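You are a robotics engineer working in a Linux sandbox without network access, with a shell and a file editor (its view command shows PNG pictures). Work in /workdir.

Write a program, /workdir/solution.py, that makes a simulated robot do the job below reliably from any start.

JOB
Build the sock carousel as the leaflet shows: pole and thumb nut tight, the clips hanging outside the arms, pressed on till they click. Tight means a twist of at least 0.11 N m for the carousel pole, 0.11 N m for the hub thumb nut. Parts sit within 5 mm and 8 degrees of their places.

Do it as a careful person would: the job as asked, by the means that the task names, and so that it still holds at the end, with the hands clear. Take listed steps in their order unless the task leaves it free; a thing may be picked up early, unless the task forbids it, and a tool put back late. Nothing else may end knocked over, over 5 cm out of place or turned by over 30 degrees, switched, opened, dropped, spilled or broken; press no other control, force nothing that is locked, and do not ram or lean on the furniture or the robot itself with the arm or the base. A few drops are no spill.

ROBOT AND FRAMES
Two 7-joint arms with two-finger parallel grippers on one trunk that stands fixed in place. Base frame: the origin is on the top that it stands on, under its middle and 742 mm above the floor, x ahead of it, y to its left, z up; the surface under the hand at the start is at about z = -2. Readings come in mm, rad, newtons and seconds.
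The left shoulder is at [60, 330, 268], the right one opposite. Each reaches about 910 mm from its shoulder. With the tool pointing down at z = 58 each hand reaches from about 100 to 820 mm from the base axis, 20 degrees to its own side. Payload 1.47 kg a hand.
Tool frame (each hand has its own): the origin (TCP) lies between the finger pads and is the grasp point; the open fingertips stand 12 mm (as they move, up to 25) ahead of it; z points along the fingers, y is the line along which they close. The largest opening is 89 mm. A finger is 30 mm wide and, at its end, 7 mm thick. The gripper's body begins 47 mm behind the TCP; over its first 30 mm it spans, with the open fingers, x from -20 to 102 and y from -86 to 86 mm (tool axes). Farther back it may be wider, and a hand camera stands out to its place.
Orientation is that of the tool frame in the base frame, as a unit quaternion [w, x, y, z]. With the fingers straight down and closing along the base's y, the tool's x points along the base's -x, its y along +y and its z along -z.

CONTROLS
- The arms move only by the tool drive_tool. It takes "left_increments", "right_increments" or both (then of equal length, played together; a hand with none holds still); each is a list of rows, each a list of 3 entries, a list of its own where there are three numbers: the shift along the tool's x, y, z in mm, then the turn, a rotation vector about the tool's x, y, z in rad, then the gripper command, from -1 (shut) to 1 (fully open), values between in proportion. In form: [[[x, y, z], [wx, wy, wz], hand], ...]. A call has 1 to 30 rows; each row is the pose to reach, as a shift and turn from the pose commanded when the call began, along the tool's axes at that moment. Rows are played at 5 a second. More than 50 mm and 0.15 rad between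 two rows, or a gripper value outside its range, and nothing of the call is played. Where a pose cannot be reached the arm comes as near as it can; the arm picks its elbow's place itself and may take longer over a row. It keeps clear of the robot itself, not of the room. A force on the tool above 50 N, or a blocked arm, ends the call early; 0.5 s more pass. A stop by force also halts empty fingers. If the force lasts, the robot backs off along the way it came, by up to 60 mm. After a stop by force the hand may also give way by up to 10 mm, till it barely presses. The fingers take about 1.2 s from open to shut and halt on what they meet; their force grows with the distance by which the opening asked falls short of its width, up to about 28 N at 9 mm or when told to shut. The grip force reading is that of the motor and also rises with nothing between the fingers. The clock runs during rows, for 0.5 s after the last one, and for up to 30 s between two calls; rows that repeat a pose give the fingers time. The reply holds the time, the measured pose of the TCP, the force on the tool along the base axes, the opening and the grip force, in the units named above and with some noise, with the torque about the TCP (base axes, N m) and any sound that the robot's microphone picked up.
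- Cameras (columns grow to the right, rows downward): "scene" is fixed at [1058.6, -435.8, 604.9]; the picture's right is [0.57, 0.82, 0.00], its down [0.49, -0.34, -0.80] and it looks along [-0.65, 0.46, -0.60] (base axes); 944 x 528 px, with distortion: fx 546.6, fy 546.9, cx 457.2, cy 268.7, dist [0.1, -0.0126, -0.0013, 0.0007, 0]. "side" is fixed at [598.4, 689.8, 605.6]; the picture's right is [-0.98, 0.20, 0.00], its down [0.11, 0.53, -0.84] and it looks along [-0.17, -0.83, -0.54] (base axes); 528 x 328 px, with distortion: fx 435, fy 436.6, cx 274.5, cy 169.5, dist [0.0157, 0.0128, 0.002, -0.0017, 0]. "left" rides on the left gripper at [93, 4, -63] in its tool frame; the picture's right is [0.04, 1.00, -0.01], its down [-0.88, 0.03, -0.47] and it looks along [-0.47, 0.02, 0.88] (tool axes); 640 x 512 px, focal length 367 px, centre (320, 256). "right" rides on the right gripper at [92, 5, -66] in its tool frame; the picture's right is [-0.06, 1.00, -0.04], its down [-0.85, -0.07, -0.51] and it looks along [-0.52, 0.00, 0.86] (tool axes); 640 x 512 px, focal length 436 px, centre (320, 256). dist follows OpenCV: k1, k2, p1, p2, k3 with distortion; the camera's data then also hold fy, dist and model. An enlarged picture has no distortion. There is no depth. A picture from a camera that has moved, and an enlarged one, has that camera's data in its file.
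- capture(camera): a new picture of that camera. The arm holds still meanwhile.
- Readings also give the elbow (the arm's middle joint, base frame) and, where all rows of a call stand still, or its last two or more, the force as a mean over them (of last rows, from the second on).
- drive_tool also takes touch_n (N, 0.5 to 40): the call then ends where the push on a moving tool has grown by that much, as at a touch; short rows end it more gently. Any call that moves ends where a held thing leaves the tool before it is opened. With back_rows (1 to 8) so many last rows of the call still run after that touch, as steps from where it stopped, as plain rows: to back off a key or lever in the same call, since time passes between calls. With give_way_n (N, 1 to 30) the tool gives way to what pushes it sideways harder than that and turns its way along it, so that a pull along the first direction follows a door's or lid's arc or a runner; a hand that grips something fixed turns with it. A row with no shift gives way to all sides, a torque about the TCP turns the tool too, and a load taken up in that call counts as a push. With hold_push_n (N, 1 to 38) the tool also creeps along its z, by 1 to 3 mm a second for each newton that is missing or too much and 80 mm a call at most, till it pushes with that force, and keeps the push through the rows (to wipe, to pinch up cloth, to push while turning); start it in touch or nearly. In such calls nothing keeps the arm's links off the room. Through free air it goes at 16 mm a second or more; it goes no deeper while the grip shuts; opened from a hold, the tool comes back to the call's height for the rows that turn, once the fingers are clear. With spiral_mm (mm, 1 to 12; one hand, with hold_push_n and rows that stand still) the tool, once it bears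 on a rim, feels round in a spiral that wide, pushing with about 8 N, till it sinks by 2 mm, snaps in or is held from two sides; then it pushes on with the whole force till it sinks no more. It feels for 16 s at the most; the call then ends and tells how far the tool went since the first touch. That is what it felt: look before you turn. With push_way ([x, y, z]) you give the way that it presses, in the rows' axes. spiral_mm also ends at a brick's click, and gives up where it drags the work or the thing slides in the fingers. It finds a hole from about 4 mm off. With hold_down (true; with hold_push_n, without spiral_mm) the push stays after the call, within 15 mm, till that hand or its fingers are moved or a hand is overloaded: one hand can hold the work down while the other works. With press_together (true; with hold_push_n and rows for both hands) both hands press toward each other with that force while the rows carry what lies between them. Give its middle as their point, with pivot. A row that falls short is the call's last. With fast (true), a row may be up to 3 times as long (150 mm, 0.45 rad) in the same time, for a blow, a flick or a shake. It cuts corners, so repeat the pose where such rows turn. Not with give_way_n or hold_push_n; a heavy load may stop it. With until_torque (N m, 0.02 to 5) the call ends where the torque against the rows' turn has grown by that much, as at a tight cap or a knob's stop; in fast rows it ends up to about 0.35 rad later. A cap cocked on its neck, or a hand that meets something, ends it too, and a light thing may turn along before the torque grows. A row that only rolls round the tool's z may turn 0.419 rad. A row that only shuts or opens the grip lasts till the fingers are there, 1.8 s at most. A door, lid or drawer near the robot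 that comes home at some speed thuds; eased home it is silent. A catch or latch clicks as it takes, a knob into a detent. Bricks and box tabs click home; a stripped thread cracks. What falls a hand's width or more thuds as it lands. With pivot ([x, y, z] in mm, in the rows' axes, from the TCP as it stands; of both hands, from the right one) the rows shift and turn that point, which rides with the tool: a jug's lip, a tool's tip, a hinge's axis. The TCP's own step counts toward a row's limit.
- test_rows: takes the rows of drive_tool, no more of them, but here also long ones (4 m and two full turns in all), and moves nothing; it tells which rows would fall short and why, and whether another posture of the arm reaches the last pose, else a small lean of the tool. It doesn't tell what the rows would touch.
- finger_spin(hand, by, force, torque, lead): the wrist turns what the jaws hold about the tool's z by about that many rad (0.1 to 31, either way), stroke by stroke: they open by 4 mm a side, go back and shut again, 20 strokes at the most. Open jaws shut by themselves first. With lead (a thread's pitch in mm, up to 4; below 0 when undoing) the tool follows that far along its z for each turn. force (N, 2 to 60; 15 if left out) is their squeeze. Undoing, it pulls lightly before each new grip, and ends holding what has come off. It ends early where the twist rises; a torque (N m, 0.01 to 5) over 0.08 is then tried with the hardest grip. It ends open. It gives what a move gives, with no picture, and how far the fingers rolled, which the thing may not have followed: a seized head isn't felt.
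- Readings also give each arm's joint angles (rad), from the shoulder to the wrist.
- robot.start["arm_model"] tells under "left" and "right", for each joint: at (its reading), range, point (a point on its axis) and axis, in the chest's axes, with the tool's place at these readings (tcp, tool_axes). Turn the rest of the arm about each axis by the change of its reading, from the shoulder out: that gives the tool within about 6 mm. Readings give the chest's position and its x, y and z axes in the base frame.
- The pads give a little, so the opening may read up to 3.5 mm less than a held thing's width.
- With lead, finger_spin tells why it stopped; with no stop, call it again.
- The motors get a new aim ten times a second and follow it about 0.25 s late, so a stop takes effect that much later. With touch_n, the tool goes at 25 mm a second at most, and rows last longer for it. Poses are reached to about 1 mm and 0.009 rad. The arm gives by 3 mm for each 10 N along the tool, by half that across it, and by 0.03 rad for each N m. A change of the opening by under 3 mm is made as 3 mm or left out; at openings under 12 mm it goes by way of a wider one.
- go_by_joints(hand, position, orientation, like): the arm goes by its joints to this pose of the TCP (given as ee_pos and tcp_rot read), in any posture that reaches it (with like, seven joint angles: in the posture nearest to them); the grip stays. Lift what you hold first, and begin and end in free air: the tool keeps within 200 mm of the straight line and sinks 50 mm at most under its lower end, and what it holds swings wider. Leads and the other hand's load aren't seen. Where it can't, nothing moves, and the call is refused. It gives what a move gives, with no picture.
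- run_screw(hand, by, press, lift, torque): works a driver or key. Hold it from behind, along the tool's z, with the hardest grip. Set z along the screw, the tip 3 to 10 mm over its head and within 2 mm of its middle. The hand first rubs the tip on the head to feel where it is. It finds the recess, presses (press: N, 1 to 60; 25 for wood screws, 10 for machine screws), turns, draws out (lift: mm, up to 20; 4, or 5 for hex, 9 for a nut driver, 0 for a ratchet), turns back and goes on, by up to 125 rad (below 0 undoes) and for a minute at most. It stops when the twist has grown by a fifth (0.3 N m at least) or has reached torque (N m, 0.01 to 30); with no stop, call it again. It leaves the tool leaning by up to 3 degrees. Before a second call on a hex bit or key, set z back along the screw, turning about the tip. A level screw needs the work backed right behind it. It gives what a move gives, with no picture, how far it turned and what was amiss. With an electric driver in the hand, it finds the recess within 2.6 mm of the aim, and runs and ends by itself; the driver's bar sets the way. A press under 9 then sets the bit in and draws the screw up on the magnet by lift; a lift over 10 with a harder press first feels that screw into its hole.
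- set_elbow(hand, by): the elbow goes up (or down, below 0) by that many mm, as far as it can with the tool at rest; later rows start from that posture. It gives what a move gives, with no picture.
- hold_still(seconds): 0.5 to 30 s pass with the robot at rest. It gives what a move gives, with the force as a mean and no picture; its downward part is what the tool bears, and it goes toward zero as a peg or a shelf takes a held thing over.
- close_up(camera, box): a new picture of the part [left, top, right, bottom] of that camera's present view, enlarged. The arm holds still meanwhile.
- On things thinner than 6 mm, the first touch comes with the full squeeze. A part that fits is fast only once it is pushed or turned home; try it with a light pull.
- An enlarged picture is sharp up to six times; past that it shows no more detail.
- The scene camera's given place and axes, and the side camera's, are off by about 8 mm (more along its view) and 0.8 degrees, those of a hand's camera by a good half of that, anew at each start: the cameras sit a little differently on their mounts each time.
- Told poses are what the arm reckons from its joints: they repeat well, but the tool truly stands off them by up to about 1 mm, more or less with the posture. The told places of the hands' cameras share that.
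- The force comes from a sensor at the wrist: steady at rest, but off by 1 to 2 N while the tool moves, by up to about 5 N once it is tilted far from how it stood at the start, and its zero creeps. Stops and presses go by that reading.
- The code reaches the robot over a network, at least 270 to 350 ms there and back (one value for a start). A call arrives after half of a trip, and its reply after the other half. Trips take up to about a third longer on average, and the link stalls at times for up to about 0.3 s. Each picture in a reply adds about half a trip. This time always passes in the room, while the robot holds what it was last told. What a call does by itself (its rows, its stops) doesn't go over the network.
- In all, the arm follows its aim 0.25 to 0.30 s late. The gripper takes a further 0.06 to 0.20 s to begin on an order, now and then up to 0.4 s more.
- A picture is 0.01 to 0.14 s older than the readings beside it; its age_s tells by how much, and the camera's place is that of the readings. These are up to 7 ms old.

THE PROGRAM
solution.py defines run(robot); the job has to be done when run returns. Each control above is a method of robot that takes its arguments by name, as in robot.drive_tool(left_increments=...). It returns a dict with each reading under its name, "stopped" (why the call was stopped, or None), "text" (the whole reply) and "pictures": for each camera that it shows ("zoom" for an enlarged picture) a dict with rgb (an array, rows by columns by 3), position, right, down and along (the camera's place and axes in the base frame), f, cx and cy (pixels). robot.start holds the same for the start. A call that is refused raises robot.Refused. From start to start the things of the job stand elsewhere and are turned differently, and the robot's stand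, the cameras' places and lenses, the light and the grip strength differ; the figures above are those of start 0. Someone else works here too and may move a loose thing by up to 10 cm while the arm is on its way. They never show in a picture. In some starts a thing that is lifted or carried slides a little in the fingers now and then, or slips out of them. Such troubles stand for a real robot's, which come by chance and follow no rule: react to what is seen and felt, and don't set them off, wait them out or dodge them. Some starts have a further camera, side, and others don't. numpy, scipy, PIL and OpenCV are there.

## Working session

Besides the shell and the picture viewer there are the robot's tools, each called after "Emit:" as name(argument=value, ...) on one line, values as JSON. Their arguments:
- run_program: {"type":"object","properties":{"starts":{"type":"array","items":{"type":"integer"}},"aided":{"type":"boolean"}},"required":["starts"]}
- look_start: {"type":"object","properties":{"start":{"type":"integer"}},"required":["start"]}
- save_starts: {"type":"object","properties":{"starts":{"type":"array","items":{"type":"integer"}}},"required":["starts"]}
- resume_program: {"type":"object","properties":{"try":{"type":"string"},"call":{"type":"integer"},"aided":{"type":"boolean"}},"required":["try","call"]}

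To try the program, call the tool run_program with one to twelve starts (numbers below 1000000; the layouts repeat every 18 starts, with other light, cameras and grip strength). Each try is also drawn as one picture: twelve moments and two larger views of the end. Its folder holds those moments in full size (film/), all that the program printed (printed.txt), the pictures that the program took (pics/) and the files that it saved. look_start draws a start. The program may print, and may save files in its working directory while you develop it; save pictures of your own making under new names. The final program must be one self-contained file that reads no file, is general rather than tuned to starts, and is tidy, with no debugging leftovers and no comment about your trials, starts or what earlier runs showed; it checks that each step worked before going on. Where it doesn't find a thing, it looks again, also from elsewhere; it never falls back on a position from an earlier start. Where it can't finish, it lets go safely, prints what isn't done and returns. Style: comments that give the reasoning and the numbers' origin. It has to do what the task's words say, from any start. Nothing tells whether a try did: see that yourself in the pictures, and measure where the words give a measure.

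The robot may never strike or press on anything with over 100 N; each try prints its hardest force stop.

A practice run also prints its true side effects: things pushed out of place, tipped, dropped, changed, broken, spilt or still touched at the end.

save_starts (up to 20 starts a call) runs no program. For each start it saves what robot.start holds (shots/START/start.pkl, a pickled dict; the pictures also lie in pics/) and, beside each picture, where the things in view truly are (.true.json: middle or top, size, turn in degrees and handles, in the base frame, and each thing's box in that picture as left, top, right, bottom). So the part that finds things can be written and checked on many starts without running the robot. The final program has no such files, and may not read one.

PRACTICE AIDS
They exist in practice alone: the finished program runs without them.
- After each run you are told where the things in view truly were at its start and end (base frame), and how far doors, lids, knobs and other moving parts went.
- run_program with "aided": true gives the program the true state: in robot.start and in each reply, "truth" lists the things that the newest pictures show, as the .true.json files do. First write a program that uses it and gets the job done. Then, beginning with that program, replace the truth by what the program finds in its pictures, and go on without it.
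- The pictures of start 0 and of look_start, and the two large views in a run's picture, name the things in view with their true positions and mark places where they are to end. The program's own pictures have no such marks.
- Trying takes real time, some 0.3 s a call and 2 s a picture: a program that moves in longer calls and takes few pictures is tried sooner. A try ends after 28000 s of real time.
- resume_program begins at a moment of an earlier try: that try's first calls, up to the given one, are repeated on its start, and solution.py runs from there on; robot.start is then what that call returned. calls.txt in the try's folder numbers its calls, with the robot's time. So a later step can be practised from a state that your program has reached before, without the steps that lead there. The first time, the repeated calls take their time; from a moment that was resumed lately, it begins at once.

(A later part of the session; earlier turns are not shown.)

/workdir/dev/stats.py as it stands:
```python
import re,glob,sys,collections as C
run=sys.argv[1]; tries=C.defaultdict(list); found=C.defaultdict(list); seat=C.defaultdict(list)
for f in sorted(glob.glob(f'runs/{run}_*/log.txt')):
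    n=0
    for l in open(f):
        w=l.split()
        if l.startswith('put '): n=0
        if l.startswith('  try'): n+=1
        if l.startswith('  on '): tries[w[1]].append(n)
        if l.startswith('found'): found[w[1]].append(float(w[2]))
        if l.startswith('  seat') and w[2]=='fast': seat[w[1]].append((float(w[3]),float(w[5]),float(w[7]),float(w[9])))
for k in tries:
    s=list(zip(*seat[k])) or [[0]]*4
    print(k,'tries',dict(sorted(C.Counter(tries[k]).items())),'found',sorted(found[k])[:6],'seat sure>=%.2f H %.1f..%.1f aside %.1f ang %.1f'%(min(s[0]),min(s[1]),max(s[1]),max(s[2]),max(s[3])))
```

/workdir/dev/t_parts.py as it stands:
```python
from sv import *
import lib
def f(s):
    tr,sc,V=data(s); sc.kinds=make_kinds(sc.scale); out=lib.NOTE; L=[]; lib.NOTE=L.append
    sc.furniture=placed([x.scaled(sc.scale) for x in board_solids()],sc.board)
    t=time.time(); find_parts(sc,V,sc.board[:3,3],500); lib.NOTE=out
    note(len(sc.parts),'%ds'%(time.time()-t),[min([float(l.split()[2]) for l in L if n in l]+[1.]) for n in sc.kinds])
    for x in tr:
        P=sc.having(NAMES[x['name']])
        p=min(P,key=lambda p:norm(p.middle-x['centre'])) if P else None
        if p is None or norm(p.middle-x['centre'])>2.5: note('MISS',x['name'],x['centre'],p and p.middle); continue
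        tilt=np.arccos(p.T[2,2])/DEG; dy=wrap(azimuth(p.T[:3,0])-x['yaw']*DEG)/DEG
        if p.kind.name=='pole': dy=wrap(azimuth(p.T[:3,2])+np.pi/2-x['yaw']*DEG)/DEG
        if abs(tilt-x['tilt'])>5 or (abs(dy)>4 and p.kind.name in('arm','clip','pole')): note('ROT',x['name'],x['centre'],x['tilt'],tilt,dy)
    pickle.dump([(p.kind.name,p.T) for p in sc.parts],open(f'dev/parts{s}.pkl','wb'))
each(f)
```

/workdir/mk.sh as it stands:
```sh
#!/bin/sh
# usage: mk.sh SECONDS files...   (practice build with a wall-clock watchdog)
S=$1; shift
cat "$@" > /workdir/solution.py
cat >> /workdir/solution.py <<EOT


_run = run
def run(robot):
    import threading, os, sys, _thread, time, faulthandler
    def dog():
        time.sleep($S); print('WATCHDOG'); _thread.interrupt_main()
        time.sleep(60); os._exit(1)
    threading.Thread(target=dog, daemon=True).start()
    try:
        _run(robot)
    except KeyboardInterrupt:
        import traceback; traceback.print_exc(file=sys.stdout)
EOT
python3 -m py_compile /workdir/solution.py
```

```bash
cd /workdir && sed -i 's/find_parts(sc,V,sc.board\[:3,3\],500)/find_parts(sc,V,sc.board[:3,3],500,sc.table)/; /pickle.dump/d' dev/t_parts.py && time timeout 570 ./py dev/t_parts.py 36 37 39 40 44 49 50 51; ./mk.sh 6300 src/*_*.py dev/note.py exp/real.py; python3 -m pyflakes solution.py 2>/dev/null | head
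```

```text
36  6, in f
    t=time.time(); find_parts(sc,V,sc.board[:3,3],500,sc.table); lib.NOTE=out
                   ~~~~~~~~~~^^^^^^^^^^^^^^^^^^^^^^^^^^^^^^^^^^
  File "/workdir/src/j_survey.py", line 177, in find_parts
    and overlap(kind.shape, T, scene.solids()) < 3 and not adopt(scene, kind, T)):
                                                           ~~~~~^^^^^^^^^^^^^^^^
  File "/workdir/src/k_look.py", line 46, in adopt
    for (parent, seat), goal in zip(*free_seats(scene, kind)):
                                     ~~~~~~~~~~^^^^^^^^^^^^^
  File "/workdir/src/k_look.py", line 24, in free_seats
    joint, seats = JOINTS[kind.name], []
                   ~~~~~~^^^^^^^^^^^
KeyError: 'base'

37  6, in f
    t=time.time(); find_parts(sc,V,sc.board[:3,3],500,sc.table); lib.NOTE=out
                   ~~~~~~~~~~^^^^^^^^^^^^^^^^^^^^^^^^^^^^^^^^^^
  File "/workdir/src/j_survey.py", line 177, in find_parts
    and overlap(kind.shape, T, scene.solids()) < 3 and not adopt(scene, kind, T)):
                                                           ~~~~~^^^^^^^^^^^^^^^^
  File "/workdir/src/k_look.py", line 46, in adopt
    for (parent, seat), goal in zip(*free_seats(scene, kind)):
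                                     ~~~~~~~~~~^^^^^^^^^^^^^
  File "/workdir/src/k_look.py", line 24, in free_seats
    joint, seats = JOINTS[kind.name], []
                   ~~~~~~^^^^^^^^^^^
KeyError: 'base'

39  6, in f
    t=time.time(); find_parts(sc,V,sc.board[:3,3],500,sc.table); lib.NOTE=out
                   ~~~~~~~~~~^^^^^^^^^^^^^^^^^^^^^^^^^^^^^^^^^^
  File "/workdir/src/j_survey.py", line 177, in find_parts
    and overlap(kind.shape, T, scene.solids()) < 3 and not adopt(scene, kind, T)):
                                                           ~~~~~^^^^^^^^^^^^^^^^
  File "/workdir/src/k_look.py", line 46, in adopt
    for (parent, seat), goal in zip(*free_seats(scene, kind)):
                                     ~~~~~~~~~~^^^^^^^^^^^^^
  File "/workdir/src/k_look.py", line 24, in free_seats
    joint, seats = JOINTS[kind.name], []
                   ~~~~~~^^^^^^^^^^^
KeyError: 'base'

40  6, in f
    t=time.time(); find_parts(sc,V,sc.board[:3,3],500,sc.table); lib.NOTE=out
                   ~~~~~~~~~~^^^^^^^^^^^^^^^^^^^^^^^^^^^^^^^^^^
  File "/workdir/src/j_survey.py", line 177, in find_parts
    and overlap(kind.shape, T, scene.solids()) < 3 and not adopt(scene, kind, T)):
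                                                           ~~~~~^^^^^^^^^^^^^^^^
  File "/workdir/src/k_look.py", line 46, in adopt
    for (parent, seat), goal in zip(*free_seats(scene, kind)):
                                     ~~~~~~~~~~^^^^^^^^^^^^^
  File "/workdir/src/k_look.py", line 24, in free_seats
    joint, seats = JOINTS[kind.name], []
                   ~~~~~~^^^^^^^^^^^
KeyError: 'base'

44  6, in f
    t=time.time(); find_parts(sc,V,sc.board[:3,3],500,sc.table); lib.NOTE=out
                   ~~~~~~~~~~^^^^^^^^^^^^^^^^^^^^^^^^^^^^^^^^^^
  File "/workdir/src/j_survey.py", line 177, in find_parts
    and overlap(kind.shape, T, scene.solids()) < 3 and not adopt(scene, kind, T)):
                                                           ~~~~~^^^^^^^^^^^^^^^^
  File "/workdir/src/k_look.py", line 46, in adopt
    for (parent, seat), goal in zip(*free_seats(scene, kind)):
                                     ~~~~~~~~~~^^^^^^^^^^^^^
  File "/workdir/src/k_look.py", line 24, in free_seats
    joint, seats = JOINTS[kind.name], []
                   ~~~~~~^^^^^^^^^^^
KeyError: 'base'

49  6, in f
    t=time.time(); find_parts(sc,V,sc.board[:3,3],500,sc.table); lib.NOTE=out
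                   ~~~~~~~~~~^^^^^^^^^^^^^^^^^^^^^^^^^^^^^^^^^^
  File "/workdir/src/j_survey.py", line 177, in find_parts
    and overlap(kind.shape, T, scene.solids()) < 3 and not adopt(scene, kind, T)):
                                                           ~~~~~^^^^^^^^^^^^^^^^
  File "/workdir/src/k_look.py", line 46, in adopt
    for (parent, seat), goal in zip(*free_seats(scene, kind)):
                                     ~~~~~~~~~~^^^^^^^^^^^^^
  File "/workdir/src/k_look.py", line 24, in free_seats
    joint, seats = JOINTS[kind.name], []
                   ~~~~~~^^^^^^^^^^^
KeyError: 'base'

50  6, in f
    t=time.time(); find_parts(sc,V,sc.board[:3,3],500,sc.table); lib.NOTE=out
                   ~~~~~~~~~~^^^^^^^^^^^^^^^^^^^^^^^^^^^^^^^^^^
  File "/workdir/src/j_survey.py", line 177, in find_parts
    and overlap(kind.shape, T, scene.solids()) < 3 and not adopt(scene, kind, T)):
                                                           ~~~~~^^^^^^^^^^^^^^^^
  File "/workdir/src/k_look.py", line 46, in adopt
    for (parent, seat), goal in zip(*free_seats(scene, kind)):
                                     ~~~~~~~~~~^^^^^^^^^^^^^
  File "/workdir/src/k_look.py", line 24, in free_seats
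    joint, seats = JOINTS[kind.name], []
                   ~~~~~~^^^^^^^^^^^
KeyError: 'base'

51  6, in f
    t=time.time(); find_parts(sc,V,sc.board[:3,3],500,sc.table); lib.NOTE=out
                   ~~~~~~~~~~^^^^^^^^^^^^^^^^^^^^^^^^^^^^^^^^^^
  File "/workdir/src/j_survey.py", line 177, in find_parts
    and overlap(kind.shape, T, scene.solids()) < 3 and not adopt(scene, kind, T)):
                                                           ~~~~~^^^^^^^^^^^^^^^^
  File "/workdir/src/k_look.py", line 46, in adopt
    for (parent, seat), goal in zip(*free_seats(scene, kind)):
                                     ~~~~~~~~~~^^^^^^^^^^^^^
  File "/workdir/src/k_look.py", line 24, in free_seats
    joint, seats = JOINTS[kind.name], []
                   ~~~~~~^^^^^^^^^^^
KeyError: 'base'

real	0m40.549s
user	1m13.329s
sys	0m4.354s
```

```bash
cd /workdir && sed -i "s/    t=time.time(); find_parts/    sc.parts=[Part(sc.kinds['base'],sc.base,'fitted')]; t=time.time(); find_parts/" dev/t_parts.py && time timeout 570 ./py dev/t_parts.py 36 37 39 40 44 49 50 51 2>&1 | head -12 | cut -c1-250; cp solution.py dev/sol_b2.py
```

```text
36 17 60s (1.00 0.95 0.96 0.93 0.62 0.73 0.68)
37 17 61s (1.00 0.87 0.89 0.82 0.47 0.71 0.59) | ROT carousel arm (433.0 -395.0 0.00) 90 84.4 0.36 | MISS carousel pole (703.0 -170.0 20.0) [704.2 -168.5 22.0] | MISS sock clip (795.0 -318.0 33.0) [797.2 -316.0 32.7]
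39 17 65s (1.00 0.95 0.96 0.90 0.68 0.66 0.44) | MISS sock clip (641.0 -348.0 31.0) [643.4 -351.9 29.6]
40 17 59s (1.00 0.83 0.94 0.91 0.74 0.58 0.70) | ROT carousel pole (710.0 -136.0 17.0) 93 92.1 -15.9
44 17 55s (1.00 0.80 0.90 0.87 0.55 0.73 0.64) | MISS carousel pole (701.0 -259.0 25.0) [701.0 -258.8 27.7]
49 16 62s (1.00 0.87 0.93 0.93 0.68 0.71 0.54) | MISS carousel arm (192.0 -238.0 17.0) [176.3 -312.5 7.9] | MISS hub thumb nut (905.0 -359.0 2.00) [905.9 -357.4 0.1] | MISS sock clip (835.0 -299.0 35.0) [836.1 -297.0 33.1]
50 17 55s (1.00 0.95 0.92 0.94 0.66 0.74 0.68)
51 17 58s (1.00 0.89 0.92 0.87 0.62 0.74 0.65)
real	4m38.226s
user	8m50.638s
sys	0m5.386s
```

Emit:
run_program(starts=[72,76,77,78,79,80,81,82,83,84,85,86], aided=true)

```text
start 72: the program ran to its end; ended at 1826 s after 1018 calls; force stops 0; side effects: none; picture: runs/028_start72/film.png
truly, at the start (base frame, mm): arm hub middle [549.0, -47.0, 18.0], turned -86.0 degrees; hub cover middle [489.0, -119.0, 14.0], turned -138.0 degrees; carousel arm middle [711.0, -226.0, 12.0], turned -165.0 degrees; carousel arm middle [545.0, -132.0, 14.0], turned 53.0 degrees; carousel arm middle [561.0, -324.0, 7.0], turned 29.0 degrees; carousel arm middle [618.0, -166.0, 27.0], turned -32.0 degrees; carousel arm middle [598.0, -188.0, 27.0], turned -30.0 degrees; carousel arm middle [510.0, -207.0, 20.0], turned 150.0 degrees; carousel pole middle [185.0, 26.0, 25.0], turned -122.0 degrees; hub thumb nut middle [380.0, -134.0, 16.0], turned 55.0 degrees; sock clip middle [362.0, 113.0, 37.0], turned 46.0 degrees; sock clip middle [327.0, 136.0, 36.0], turned 58.0 degrees; sock clip middle [284.0, 145.0, 38.0], turned 58.0 degrees; sock clip middle [266.0, 171.0, 37.0],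 turned 55.0 degrees; sock clip middle [221.0, 184.0, 38.0], turned 58.0 degrees; sock clip middle [190.0, 204.0, 38.0], turned 58.0 degrees
truly, at the end (base frame, mm): arm hub middle [429.0, -1.0, 209.0], turned -12.0 degrees; hub cover middle [429.0, -1.0, 234.0], turned -98.0 degrees; carousel arm middle [447.0, -60.0, 220.0], turned -74.0 degrees; carousel arm middle [471.0, 45.0, 220.0], turned 48.0 degrees; carousel arm middle [490.0, -14.0, 220.0], turned -13.0 degrees; carousel arm middle [369.0, 12.0, 220.0], turned 168.0 degrees; carousel arm middle [410.0, 58.0, 220.0], turned 108.0 degrees; carousel arm middle [388.0, -47.0, 220.0], turned -132.0 degrees; carousel pole middle [429.0, -1.0, 142.0], turned -40.0 degrees; hub thumb nut middle [429.0, -1.0, 248.0], turned 61.0 degrees; sock clip middle [461.0, -107.0, 214.0], turned -74.0 degrees; sock clip middle [395.0, 105.0, 214.0], turned 110.0 degrees; sock clip middle [538.0, -25.0, 213.0], turned -14.0 degrees; sock clip middle [504.0, 81.0, 213.0], turned 48.0 degrees; sock clip middle [355.0, -83.0, 213.0], turned -132.0 degrees; sock clip middle [321.0, 23.0, 214.0], turned 169.0 degrees
The carousel is built.

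start 76: the program ran to its end; ended at 2430 s after 1275 calls; force stops 0; side effects: none; picture: runs/028_start76/film.png
truly, at the start (base frame, mm): arm hub middle [404.0, -275.0, 12.0], turned 55.0 degrees; hub cover middle [375.0, -171.0, 8.0], turned 140.0 degrees; carousel arm middle [324.0, -329.0, 8.0], turned -102.0 degrees; carousel arm middle [236.0, -290.0, 21.0], turned -164.0 degrees; carousel arm middle [269.0, -253.0, 21.0], turned -178.0 degrees; carousel arm middle [267.0, -215.0, 21.0], turned 3.0 degrees; carousel arm middle [279.0, -164.0, 21.0], turned -170.0 degrees; carousel arm middle [272.0, -145.0, 8.0], turned -116.0 degrees; carousel pole middle [710.0, -136.0, 17.0], turned -70.0 degrees; hub thumb nut middle [567.0, -105.0, 10.0], turned 166.0 degrees; sock clip middle [628.0, -301.0, 29.0], turned -111.0 degrees; sock clip middle [669.0, -298.0, 29.0], turned -86.0 degrees; sock clip middle [696.0, -282.0, 31.0], turned -88.0 degrees; sock clip middle [732.0, -281.0, 31.0], turned -88.0 degrees; sock clip middle [767.0, -280.0, 31.0], turned -88.0 degrees; sock clip middle [815.0, -278.0, 31.0], turned -73.0 degrees
truly, at the end (base frame, mm): arm hub middle [505.0, -245.0, 193.0], turned -30.0 degrees; hub cover middle [505.0, -245.0, 217.0], turned -176.0 degrees; carousel arm middle [453.0, -273.0, 204.0], turned -152.0 degrees; carousel arm middle [556.0, -216.0, 204.0], turned 29.0 degrees; carousel arm middle [504.0, -304.0, 204.0], turned -91.0 degrees; carousel arm middle [506.0, -186.0, 204.0], turned 89.0 degrees; carousel arm middle [556.0, -274.0, 204.0], turned -29.0 degrees; carousel arm middle [454.0, -215.0, 204.0], turned 150.0 degrees; carousel pole middle [505.0, -245.0, 130.0], turned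 70.0 degrees; hub thumb nut middle [505.0, -245.0, 230.0], turned 179.0 degrees; sock clip middle [503.0, -350.0, 197.0], turned -92.0 degrees; sock clip middle [507.0, -139.0, 197.0], turned 90.0 degrees; sock clip middle [597.0, -297.0, 197.0], turned -31.0 degrees; sock clip middle [414.0, -192.0, 197.0], turned 151.0 degrees; sock clip middle [597.0, -193.0, 198.0], turned 29.0 degrees; sock clip middle [412.0, -295.0, 198.0], turned -151.0 degrees
the arm slipped out of the fingers.
the clip has been moved.
the fingers did not get the clip.
the clip slipped out of the fingers.
The carousel is built.

start 77: the program ran to its end; ended at 2412 s after 1411 calls; force stops 1, the hardest at 50 N; side effects: none; picture: runs/028_start77/film.png
truly, at the start (base frame, mm): arm hub middle [402.0, -331.0, 17.0], turned 1.0 degrees; hub cover middle [393.0, -222.0, 14.0], turned -162.0 degrees; carousel arm middle [276.0, -373.0, 26.0], turned -173.0 degrees; carousel arm middle [200.0, -303.0, 14.0], turned -85.0 degrees; carousel arm middle [147.0, -259.0, 10.0], turned 73.0 degrees; carousel arm middle [279.0, -280.0, 26.0], turned -4.0 degrees; carousel arm middle [282.0, -243.0, 26.0], turned -4.0 degrees; carousel arm middle [280.0, -183.0, 20.0], turned -141.0 degrees; carousel pole middle [731.0, -244.0, 24.0], turned 86.0 degrees; hub thumb nut middle [662.0, -304.0, 15.0], turned 54.0 degrees; sock clip middle [618.0, -392.0, 36.0], turned -112.0 degrees; sock clip middle [657.0, -401.0, 35.0], turned -73.0 degrees; sock clip middle [703.0, -389.0, 36.0], turned -94.0 degrees; sock clip middle [743.0, -405.0, 35.0], turned -80.0 degrees; sock clip middle [774.0, -394.0, 36.0], turned -94.0 degrees; sock clip middle [809.0, -396.0, 36.0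], turned -94.0 degrees
truly, at the end (base frame, mm): arm hub middle [514.0, -333.0, 200.0], turned -78.0 degrees; hub cover middle [515.0, -333.0, 224.0], turned 45.0 degrees; carousel arm middle [526.0, -391.0, 211.0], turned -79.0 degrees; carousel arm middle [458.0, -315.0, 211.0], turned 163.0 degrees; carousel arm middle [559.0, -294.0, 211.0], turned 41.0 degrees; carousel arm middle [471.0, -373.0, 211.0], turned -137.0 degrees; carousel arm middle [505.0, -274.0, 211.0], turned 97.0 degrees; carousel arm middle [571.0, -352.0, 211.0], turned -19.0 degrees; carousel pole middle [514.0, -333.0, 136.0], turned 90.0 degrees; hub thumb nut middle [514.0, -333.0, 237.0], turned -79.0 degrees; sock clip middle [499.0, -228.0, 204.0], turned 102.0 degrees; sock clip middle [535.0, -438.0, 204.0], turned -80.0 degrees; sock clip middle [413.0, -301.0, 204.0], turned 163.0 degrees; sock clip middle [436.0, -405.0, 204.0], turned -138.0 degrees; sock clip middle [615.0, -367.0, 204.0], turned -20.0 degrees; sock clip middle [594.0, -263.0, 204.0], turned 41.0 degrees
the fingers missed the arm.
there is no free way for the arm.
there is no free way for the arm.
there is no free way for the arm.
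there is no free way for the arm.
there is no free way for the arm.
there is no free way for the arm.
there is no free way for the arm.
the clip slipped out of the fingers.
The carousel is built.

start 78: the program ran to its end; ended at 2579 s after 1350 calls; force stops 0; side effects: none; picture: runs/028_start78/film.png
truly, at the start (base frame, mm): arm hub middle [366.0, -366.0, 13.0], turned -7.0 degrees; hub cover middle [397.0, -231.0, 9.0], turned -75.0 degrees; carousel arm middle [263.0, -402.0, 22.0], turned -2.0 degrees; carousel arm middle [265.0, -364.0, 22.0], turned 178.0 degrees; carousel arm middle [187.0, -423.0, 9.0], turned 93.0 degrees; carousel arm middle [268.0, -289.0, 22.0], turned -2.0 degrees; carousel arm middle [270.0, -251.0, 22.0], turned 178.0 degrees; carousel arm middle [273.0, -220.0, 22.0], turned 178.0 degrees; carousel pole middle [727.0, -242.0, 20.0], turned 88.0 degrees; hub thumb nut middle [682.0, -301.0, 11.0], turned -58.0 degrees; sock clip middle [629.0, -387.0, 33.0], turned -92.0 degrees; sock clip middle [665.0, -389.0, 33.0], turned -92.0 degrees; sock clip middle [701.0, -390.0, 33.0], turned -92.0 degrees; sock clip middle [737.0, -392.0, 33.0], turned -92.0 degrees; sock clip middle [780.0, -403.0, 32.0], turned -82.0 degrees; sock clip middle [820.0, -395.0, 33.0], turned -91.0 degrees
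truly, at the end (base frame, mm): arm hub middle [508.0, -337.0, 199.0], turned 41.0 degrees; hub cover middle [508.0, -337.0, 224.0], turned -25.0 degrees; carousel arm middle [554.0, -298.0, 210.0], turned 41.0 degrees; carousel arm middle [497.0, -278.0, 210.0], turned 100.0 degrees; carousel arm middle [451.0, -317.0, 210.0], turned 160.0 degrees; carousel arm middle [565.0, -357.0, 210.0], turned -19.0 degrees; carousel arm middle [462.0, -376.0, 210.0], turned -139.0 degrees; carousel arm middle [519.0, -396.0, 210.0], turned -80.0 degrees; carousel pole middle [508.0, -337.0, 134.0], turned -28.0 degrees; hub thumb nut middle [508.0, -337.0, 236.0], turned 44.0 degrees; sock clip middle [489.0, -230.0, 203.0], turned 102.0 degrees; sock clip middle [527.0, -443.0, 203.0], turned -81.0 degrees; sock clip middle [406.0, -301.0, 203.0], turned 161.0 degrees; sock clip middle [610.0, -373.0, 203.0], turned -20.0 degrees; sock clip middle [590.0, -266.0, 203.0], turned 42.0 degrees; sock clip middle [426.0, -407.0, 203.0], turned -141.0 degrees
the board is not as it should be.
the board is not as it should be.
the arm and its seat don't keep still.
The carousel is built.

start 79: the program ran to its end; ended at 2054 s after 1055 calls; force stops 0; side effects: none; picture: runs/028_start79/film.png
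truly, at the start (base frame, mm): arm hub middle [582.0, -428.0, 14.0], turned 37.0 degrees; hub cover middle [484.0, -413.0, 10.0], turned 139.0 degrees; carousel arm middle [628.0, -533.0, 8.0], turned -132.0 degrees; carousel arm middle [558.0, -613.0, 10.0], turned 9.0 degrees; carousel arm middle [383.0, -529.0, 3.0], turned 81.0 degrees; carousel arm middle [497.0, -527.0, 23.0], turned -102.0 degrees; carousel arm middle [459.0, -520.0, 23.0], turned -100.0 degrees; carousel arm middle [426.0, -504.0, 23.0], turned -101.0 degrees; carousel pole middle [510.0, -58.0, 20.0], turned 170.0 degrees; hub thumb nut middle [562.0, -136.0, 11.0], turned 56.0 degrees; sock clip middle [651.0, -176.0, 33.0], turned -16.0 degrees; sock clip middle [649.0, -140.0, 33.0], turned -10.0 degrees; sock clip middle [655.0, -103.0, 33.0], turned -10.0 degrees; sock clip middle [672.0, -72.0, 32.0], turned -19.0 degrees; sock clip middle [686.0, -31.0, 31.0], turned -25.0 degrees; sock clip middle [678.0, 11.0, 33.0], turned -23.0 degrees
truly, at the end (base frame, mm): arm hub middle [577.0, -291.0, 203.0], turned 154.0 degrees; hub cover middle [577.0, -291.0, 228.0], turned 21.0 degrees; carousel arm middle [571.0, -230.0, 214.0], turned 96.0 degrees; carousel arm middle [628.0, -257.0, 214.0], turned 33.0 degrees; carousel arm middle [632.0, -318.0, 214.0], turned -26.0 degrees; carousel arm middle [580.0, -352.0, 214.0], turned -87.0 degrees; carousel arm middle [522.0, -264.0, 214.0], turned 154.0 degrees; carousel arm middle [526.0, -325.0, 214.0], turned -147.0 degrees; carousel pole middle [577.0, -291.0, 137.0], turned 8.0 degrees; hub thumb nut middle [577.0, -291.0, 241.0], turned -144.0 degrees; sock clip middle [582.0, -401.0, 207.0], turned -88.0 degrees; sock clip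 middle [676.0, -340.0, 207.0], turned -27.0 degrees; sock clip middle [478.0, -243.0, 207.0], turned 155.0 degrees; sock clip middle [668.0, -230.0, 207.0], turned 33.0 degrees; sock clip middle [485.0, -352.0, 207.0], turned -147.0 degrees; sock clip middle [565.0, -182.0, 207.0], turned 97.0 degrees
the clip is not where it was.
The carousel is built.

start 80: the program crashed; ended at 2971 s after 1640 calls; force stops 0; side effects: wj sock clip2 on the floor; picture: runs/028_start80/film.png
truly, at the start (base frame, mm): arm hub middle [358.0, -399.0, 18.0], turned 94.0 degrees; hub cover middle [378.0, -267.0, 14.0], turned -109.0 degrees; carousel arm middle [281.0, -375.0, 27.0], turned -156.0 degrees; carousel arm middle [212.0, -137.0, 4.0], turned 103.0 degrees; carousel arm middle [226.0, -318.0, 26.0], turned 158.0 degrees; carousel arm middle [259.0, -289.0, 27.0], turned 176.0 degrees; carousel arm middle [253.0, -261.0, 27.0], turned 175.0 degrees; carousel arm middle [252.0, -217.0, 27.0], turned 176.0 degrees; carousel pole middle [701.0, -259.0, 25.0], turned 86.0 degrees; hub thumb nut middle [848.0, -428.0, 5.0], turned 164.0 degrees; sock clip middle [598.0, -413.0, 36.0], turned -91.0 degrees; sock clip middle [636.0, -402.0, 37.0], turned -94.0 degrees; sock clip middle [685.0, -407.0, 37.0], turned -91.0 degrees; sock clip middle [716.0, -418.0, 36.0], turned -89.0 degrees; sock clip middle [743.0, -410.0, 37.0], turned -94.0 degrees; sock clip middle [770.0, -420.0, 36.0], turned -94.0 degrees
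truly, at the end (base frame, mm): arm hub middle [482.0, -346.0, 202.0], turned 14.0 degrees; hub cover middle [482.0, -346.0, 226.0], turned -69.0 degrees; carousel arm middle [524.0, -389.0, 212.0], turned -47.0 degrees; carousel arm middle [425.0, -361.0, 212.0], turned -165.0 degrees; carousel arm middle [441.0, -304.0, 212.0], turned 135.0 degrees; carousel arm middle [500.0, -289.0, 212.0], turned 72.0 degrees; carousel arm middle [466.0, -403.0, 212.0], turned -107.0 degrees; carousel arm middle [540.0, -331.0, 212.0], turned 14.0 degrees; carousel pole middle [482.0, -346.0, 138.0], turned -51.0 degrees; hub thumb nut middle [482.0, -346.0, 239.0], turned -108.0 degrees; sock clip middle [379.0, -374.0, 206.0], turned -165.0 degrees; sock clip middle [556.0, -424.0, 206.0], turned -48.0 degrees; sock clip middle [690.0, -349.0, -715.0], turned 85.0 degrees; sock clip middle [514.0, -244.0, 206.0], turned 76.0 degrees; sock clip middle [408.0, -270.0, 206.0], turned 134.0 degrees; sock clip middle [586.0, -320.0, 206.0], turned 15.0 degrees
the clip is not where it was.
a missing clip is nowhere to be seen.
the clip is not where it was.
a missing clip is nowhere to be seen.
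a missing clip is nowhere to be seen.
a missing clip is nowhere to be seen.
a missing clip is nowhere to be seen.
WATCHDOG

start 81: the program crashed; ended at 2819 s after 1534 calls; force stops 0; side effects: none; picture: runs/028_start81/film.png
truly, at the start (base frame, mm): arm hub middle [427.0, -324.0, 16.0], turned 103.0 degrees; hub cover middle [430.0, -178.0, 13.0], turned 158.0 degrees; carousel arm middle [367.0, -368.0, 10.0], turned 170.0 degrees; carousel arm middle [209.0, -318.0, 10.0], turned -32.0 degrees; carousel arm middle [257.0, -70.0, 5.0], turned 74.0 degrees; carousel arm middle [314.0, -231.0, 25.0], turned 1.0 degrees; carousel arm middle [318.0, -188.0, 25.0], turned -171.0 degrees; carousel arm middle [312.0, -155.0, 25.0], turned 2.0 degrees; carousel pole middle [768.0, -156.0, 23.0], turned 91.0 degrees; hub thumb nut middle [761.0, -360.0, 14.0], turned 123.0 degrees; sock clip middle [679.0, -307.0, 36.0], turned -89.0 degrees; sock clip middle [720.0, -315.0, 35.0], turned -98.0 degrees; sock clip middle [751.0, -305.0, 36.0], turned -89.0 degrees; sock clip middle [797.0, -314.0, 35.0], turned -84.0 degrees; sock clip middle [825.0, -320.0, 34.0], turned -79.0 degrees; sock clip middle [859.0, -303.0, 36.0], turned -89.0 degrees
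truly, at the end (base frame, mm): arm hub middle [556.0, -263.0, 202.0], turned -55.0 degrees; hub cover middle [555.0, -263.0, 226.0], turned -4.0 degrees; carousel arm middle [592.0, -312.0, 213.0], turned -53.0 degrees; carousel arm middle [496.0, -269.0, 212.0], turned -175.0 degrees; carousel arm middle [520.0, -215.0, 212.0], turned 126.0 degrees; carousel arm middle [616.0, -258.0, 213.0], turned 4.0 degrees; carousel arm middle [582.0, -209.0, 212.0], turned 64.0 degrees; carousel arm middle [530.0, -318.0, 213.0], turned -116.0 degrees; carousel pole middle [555.0, -263.0, 137.0], turned 138.0 degrees; hub thumb nut middle [555.0, -263.0, 239.0], turned -65.0 degrees; sock clip middle [492.0, -176.0, 206.0], turned 126.0 degrees; sock clip middle [620.0, -350.0, 206.0], turned -56.0 degrees; sock clip middle [448.0, -273.0, 206.0], turned -175.0 degrees; sock clip middle [421.0, -86.0, 23.0], turned 7.0 degrees; sock clip middle [663.0, -255.0, 206.0], turned 4.0 degrees; sock clip middle [602.0, -166.0, 206.0], turned 68.0 degrees
the cover has been moved.
the clip slipped out of the fingers.
a missing clip is nowhere to be seen.
a missing clip is nowhere to be seen.
a missing clip is nowhere to be seen.
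WATCHDOG

start 82: the program ran to its end; ended at 2351 s after 1247 calls; force stops 0; side effects: none; picture: runs/028_start82/film.png
truly, at the start (base frame, mm): arm hub middle [417.0, -365.0, 13.0], turned 68.0 degrees; hub cover middle [300.0, -265.0, 9.0], turned 177.0 degrees; carousel arm middle [190.0, -462.0, 16.0], turned 43.0 degrees; carousel arm middle [264.0, -507.0, 9.0], turned -41.0 degrees; carousel arm middle [342.0, -483.0, 9.0], turned -29.0 degrees; carousel arm middle [268.0, -407.0, 22.0], turned -125.0 degrees; carousel arm middle [242.0, -370.0, 22.0], turned 42.0 degrees; carousel arm middle [198.0, -351.0, 22.0], turned -124.0 degrees; carousel pole middle [479.0, 7.0, 20.0], turned 145.0 degrees; hub thumb nut middle [545.0, -27.0, 11.0], turned -124.0 degrees; sock clip middle [549.0, -155.0, 33.0], turned -35.0 degrees; sock clip middle [575.0, -134.0, 32.0], turned -27.0 degrees; sock clip middle [590.0, -95.0, 33.0], turned -35.0 degrees; sock clip middle [620.0, -65.0, 32.0], turned -19.0 degrees; sock clip middle [644.0, -30.0, 32.0], turned -37.0 degrees; sock clip middle [670.0, -6.0, 32.0], turned -26.0 degrees
truly, at the end (base frame, mm): arm hub middle [441.0, -228.0, 201.0], turned 143.0 degrees; hub cover middle [441.0, -229.0, 226.0], turned 68.0 degrees; carousel arm middle [448.0, -168.0, 212.0], turned 84.0 degrees; carousel arm middle [385.0, -252.0, 212.0], turned -157.0 degrees; carousel arm middle [490.0, -264.0, 212.0], turned -36.0 degrees; carousel arm middle [497.0, -204.0, 212.0], turned 23.0 degrees; carousel arm middle [392.0, -193.0, 212.0], turned 145.0 degrees; carousel arm middle [434.0, -289.0, 212.0], turned -97.0 degrees; carousel pole middle [441.0, -228.0, 135.0], turned 130.0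 degrees; hub thumb nut middle [441.0, -228.0, 239.0], turned 102.0 degrees; sock clip middle [428.0, -337.0, 205.0], turned -98.0 degrees; sock clip middle [340.0, -271.0, 205.0], turned -157.0 degrees; sock clip middle [453.0, -120.0, 205.0], turned 85.0 degrees; sock clip middle [529.0, -293.0, 205.0], turned -38.0 degrees; sock clip middle [352.0, -165.0, 205.0], turned 145.0 degrees; sock clip middle [541.0, -185.0, 205.0], turned 23.0 degrees
the nut does not come tight.
The carousel is built.

start 83: the program ran to its end; ended at 2162 s after 1171 calls; force stops 0; side effects: none; picture: runs/028_start83/film.png
truly, at the start (base frame, mm): arm hub middle [354.0, -402.0, 16.0], turned -1.0 degrees; hub cover middle [385.0, -260.0, 12.0], turned -111.0 degrees; carousel arm middle [165.0, -357.0, 16.0], turned -108.0 degrees; carousel arm middle [251.0, -421.0, 26.0], turned 175.0 degrees; carousel arm middle [242.0, -177.0, 5.0], turned -9.0 degrees; carousel arm middle [257.0, -315.0, 26.0], turned 174.0 degrees; carousel arm middle [262.0, -259.0, 26.0], turned 172.0 degrees; carousel arm middle [272.0, -221.0, 26.0], turned -179.0 degrees; carousel pole middle [730.0, -271.0, 23.0], turned 86.0 degrees; hub thumb nut middle [781.0, -224.0, 6.0], turned -53.0 degrees; sock clip middle [613.0, -430.0, 35.0], turned -110.0 degrees; sock clip middle [662.0, -420.0, 36.0], turned -94.0 degrees; sock clip middle [699.0, -422.0, 36.0], turned -94.0 degrees; sock clip middle [736.0, -425.0, 36.0], turned -92.0 degrees; sock clip middle [762.0, -440.0, 35.0], turned -104.0 degrees; sock clip middle [810.0, -430.0, 36.0], turned -94.0 degrees
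truly, at the end (base frame, mm): arm hub middle [503.0, -362.0, 208.0], turned 135.0 degrees; hub cover middle [503.0, -362.0, 233.0], turned -9.0 degrees; carousel arm middle [443.0, -378.0, 219.0], turned -165.0 degrees; carousel arm middle [562.0, -344.0, 219.0], turned 17.0 degrees; carousel arm middle [459.0, -318.0, 219.0], turned 135.0 degrees; carousel arm middle [488.0, -422.0, 219.0], turned -104.0 degrees; carousel arm middle [518.0, -302.0, 219.0], turned 77.0 degrees; carousel arm middle [546.0, -406.0, 219.0], turned -46.0 degrees; carousel pole middle [503.0, -362.0, 141.0], turned 61.0 degrees; hub thumb nut middle [503.0, -362.0, 246.0], turned 76.0 degrees; sock clip middle [529.0, -254.0, 212.0], turned 77.0 degrees; sock clip middle [581.0, -441.0, 212.0], turned -47.0 degrees; sock clip middle [476.0, -470.0, 212.0], turned -105.0 degrees; sock clip middle [396.0, -391.0, 212.0], turned -166.0 degrees; sock clip middle [609.0, -329.0, 212.0], turned 18.0 degrees; sock clip middle [425.0, -283.0, 212.0], turned 136.0 degrees
there is no free way for the arm.
The carousel is built.

start 84: the program ran to its end; ended at 2128 s after 1134 calls; force stops 0; side effects: none; picture: runs/028_start84/film.png
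truly, at the start (base frame, mm): arm hub middle [370.0, -359.0, 15.0], turned -44.0 degrees; hub cover middle [374.0, -275.0, 11.0], turned 84.0 degrees; carousel arm middle [260.0, -367.0, 24.0], turned -178.0 degrees; carousel arm middle [348.0, -432.0, 11.0], turned 165.0 degrees; carousel arm middle [176.0, -361.0, 11.0], turned 107.0 degrees; carousel arm middle [267.0, -301.0, 24.0], turned 162.0 degrees; carousel arm middle [274.0, -264.0, 24.0], turned 169.0 degrees; carousel arm middle [272.0, -212.0, 24.0], turned 176.0 degrees; carousel pole middle [726.0, -258.0, 21.0], turned 86.0 degrees; hub thumb nut middle [550.0, -235.0, 12.0], turned 128.0 degrees; sock clip middle [616.0, -416.0, 32.0], turned -79.0 degrees; sock clip middle [659.0, -402.0, 34.0], turned -94.0 degrees; sock clip middle [689.0, -416.0, 33.0], turned -99.0 degrees; sock clip middle [731.0, -408.0, 34.0], turned -94.0 degrees; sock clip middle [775.0, -421.0, 33.0], turned -79.0 degrees; sock clip middle [803.0, -413.0, 34.0], turned -94.0 degrees
truly, at the end (base frame, mm): arm hub middle [503.0, -345.0, 201.0], turned -60.0 degrees; hub cover middle [504.0, -345.0, 225.0], turned 85.0 degrees; carousel arm middle [472.0, -293.0, 211.0], turned 122.0 degrees; carousel arm middle [443.0, -346.0, 211.0], turned -179.0 degrees; carousel arm middle [564.0, -344.0, 211.0], turned 1.0 degrees; carousel arm middle [533.0, -397.0, 211.0], turned -60.0 degrees; carousel arm middle [533.0, -293.0, 211.0], turned 60.0 degrees; carousel arm middle [473.0, -397.0, 211.0], turned -121.0 degrees; carousel pole middle [504.0, -345.0, 136.0], turned -91.0 degrees; hub thumb nut middle [504.0, -345.0, 238.0], turned 140.0 degrees; sock clip middle [395.0, -346.0, 205.0], turned -180.0 degrees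; sock clip middle [448.0, -438.0, 205.0], turned -123.0 degrees; sock clip middle [612.0, -344.0, 205.0], turned 1.0 degrees; sock clip middle [557.0, -251.0, 205.0], turned 62.0 degrees; sock clip middle [447.0, -253.0, 205.0], turned 122.0 degrees; sock clip middle [557.0, -439.0, 205.0], turned -61.0 degrees
the hub has been moved.
The carousel is built.

start 85: the program crashed; ended at 2969 s after 1574 calls; force stops 0; side effects: wj sock clip5 on the floor; picture: runs/028_start85/film.png
truly, at the start (base frame, mm): arm hub middle [372.0, -313.0, 15.0], turned -60.0 degrees; hub cover middle [374.0, -157.0, 11.0], turned 83.0 degrees; carousel arm middle [193.0, -238.0, 17.0], turned 177.0 degrees; carousel arm middle [177.0, -313.0, 9.0], turned -62.0 degrees; carousel arm middle [178.0, -140.0, 11.0], turned 104.0 degrees; carousel arm middle [278.0, -215.0, 24.0], turned 169.0 degrees; carousel arm middle [277.0, -179.0, 24.0], turned 171.0 degrees; carousel arm middle [272.0, -142.0, 24.0], turned 173.0 degrees; carousel pole middle [731.0, -146.0, 21.0], turned 90.0 degrees; hub thumb nut middle [905.0, -359.0, 2.0], turned -109.0 degrees; sock clip middle [646.0, -309.0, 34.0], turned -101.0 degrees; sock clip middle [682.0, -307.0, 34.0], turned -97.0 degrees; sock clip middle [722.0, -304.0, 34.0], turned -88.0 degrees; sock clip middle [752.0, -305.0, 34.0], turned -72.0 degrees; sock clip middle [783.0, -314.0, 32.0], turned -90.0 degrees; sock clip middle [835.0, -299.0, 35.0], turned -101.0 degrees
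truly, at the end (base frame, mm): arm hub middle [513.0, -250.0, 204.0], turned 140.0 degrees; hub cover middle [512.0, -249.0, 229.0], turned -84.0 degrees; carousel arm middle [570.0, -228.0, 215.0], turned 20.0 degrees; carousel arm middle [466.0, -210.0, 215.0], turned 140.0 degrees; carousel arm middle [455.0, -271.0, 215.0], turned -159.0 degrees; carousel arm middle [500.0, -310.0, 215.0], turned -102.0 degrees; carousel arm middle [524.0, -189.0, 215.0], turned 79.0 degrees; carousel arm middle [559.0, -290.0, 215.0], turned -41.0 degrees; carousel pole middle [513.0, -250.0, 138.0], turned 30.0 degrees; hub thumb nut middle [513.0, -250.0, 242.0], turned -143.0 degrees; sock clip middle [410.0, -289.0, 208.0], turned -161.0 degrees; sock clip middle [596.0, -322.0, 208.0], turned -42.0 degrees; sock clip middle [428.0, -180.0, 208.0], turned 142.0 degrees; sock clip middle [533.0, -141.0, 208.0], turned 79.0 degrees; sock clip middle [616.0, -212.0, 208.0], turned 20.0 degrees; sock clip middle [828.0, -762.0, -731.0], turned -96.0 degrees
the arm is not where it was.
the fingers missed the arm.
the arm is not on its seat.
the fingers did not get the nut.
there is no way to take the nut.
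the clip is not where it was.
a missing clip is nowhere to be seen.
WATCHDOG

start 86: the program ran to its end; ended at 2126 s after 1103 calls; force stops 0; side effects: none; picture: runs/028_start86/film.png
truly, at the start (base frame, mm): arm hub middle [358.0, -320.0, 10.0], turned 164.0 degrees; hub cover middle [379.0, -233.0, 7.0], turned 117.0 degrees; carousel arm middle [199.0, -85.0, -1.0], turned 160.0 degrees; carousel arm middle [428.0, -400.0, 7.0], turned -20.0 degrees; carousel arm middle [267.0, -277.0, 20.0], turned -171.0 degrees; carousel arm middle [237.0, -223.0, 19.0], turned 169.0 degrees; carousel arm middle [264.0, -199.0, 20.0], turned 173.0 degrees; carousel arm middle [251.0, -155.0, 19.0], turned 175.0 degrees; carousel pole middle [730.0, -228.0, 17.0], turned 83.0 degrees; hub thumb nut middle [865.0, -383.0, -3.0], turned 111.0 degrees; sock clip middle [627.0, -371.0, 30.0], turned -109.0 degrees; sock clip middle [665.0, -373.0, 30.0], turned -100.0 degrees; sock clip middle [692.0, -376.0, 30.0], turned -97.0 degrees; sock clip middle [729.0, -381.0, 30.0], turned -97.0 degrees; sock clip middle [765.0, -385.0, 30.0], turned -97.0 degrees; sock clip middle [794.0, -405.0, 28.0], turned -94.0 degrees
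truly, at the end (base frame, mm): arm hub middle [500.0, -306.0, 201.0], turned -86.0 degrees; hub cover middle [500.0, -306.0, 226.0], turned 164.0 degrees; carousel arm middle [504.0, -368.0, 212.0], turned -87.0 degrees; carousel arm middle [445.0, -279.0, 212.0], turned 154.0 degrees; carousel arm middle [449.0, -341.0, 212.0], turned -146.0 degrees; carousel arm middle [495.0, -245.0, 212.0], turned 95.0 degrees; carousel arm middle [551.0, -272.0, 212.0], turned 34.0 degrees; carousel arm middle [555.0, -334.0, 212.0], turned -27.0 degrees; carousel pole middle [500.0, -306.0, 134.0], turned 55.0 degrees; hub thumb nut middle [500.0, -306.0, 239.0], turned -22.0 degrees; sock clip middle [490.0, -196.0, 205.0], turned 96.0 degrees; sock clip middle [506.0, -417.0, 205.0], turned -87.0 degrees; sock clip middle [408.0, -368.0, 205.0], turned -147.0 degrees; sock clip middle [401.0, -257.0, 205.0], turned 154.0 degrees; sock clip middle [599.0, -356.0, 205.0], turned -27.0 degrees; sock clip middle [592.0, -245.0, 205.0], turned 34.0 degrees
the arm slipped out of the fingers.
there is no way to take the nut.
The carousel is built.
```

```bash
cd /workdir && ls runs | tail -15 && wc -l src/*.py && python3 dev/stats.py 028 | head -80
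```

```text
027_start69
027_start70
027_start71
028_start72
028_start76
028_start77
028_start78
028_start79
028_start80
028_start81
028_start82
028_start83
028_start84
028_start85
028_start86
    96 src/a_geom.py
   100 src/b_solids.py
   145 src/c_kin.py
    80 src/d_view.py
   199 src/e_fit.py
    67 src/e_spot.py
   160 src/f_parts.py
    48 src/g_scene.py
   318 src/h_hand.py
   118 src/i_grasp.py
   224 src/j_survey.py
   321 src/k_look.py
   192 src/l_handle.py
   211 src/m_join.py
    89 src/n_build.py
  2368 total
pole tries {1: 12} found [0.44, 0.51, 0.52, 0.62, 0.63, 0.63] seat sure>=0.73 H -0.3..1.1 aside 0.5 ang 0.2
hub tries {1: 10, 2: 2} found [] seat sure>=0.83 H 0.2..1.5 aside 0.9 ang 0.4
arm tries {1: 70, 2: 2, 3: 1} found [0.51, 0.6, 0.62, 0.64, 0.65, 0.66] seat sure>=0.73 H -0.5..0.7 aside 2.7 ang 3.5
cover tries {1: 9, 2: 2, 3: 1} found [0.87, 0.89, 0.9, 0.92, 0.92, 0.93] seat sure>=0.84 H 0.0..0.8 aside 0.9 ang 0.8
nut tries {1: 12} found [0.81, 0.86, 0.88, 0.89, 0.91, 0.91] seat sure>=0.72 H -0.0..0.9 aside 0.4 ang 1.6
clip tries {1: 58, 2: 9, 4: 1, 9: 1} found [0.48, 0.5, 0.51, 0.57, 0.57, 0.58] seat sure>=0.60 H -1.1..0.9 aside 1.0 ang 5.1
```

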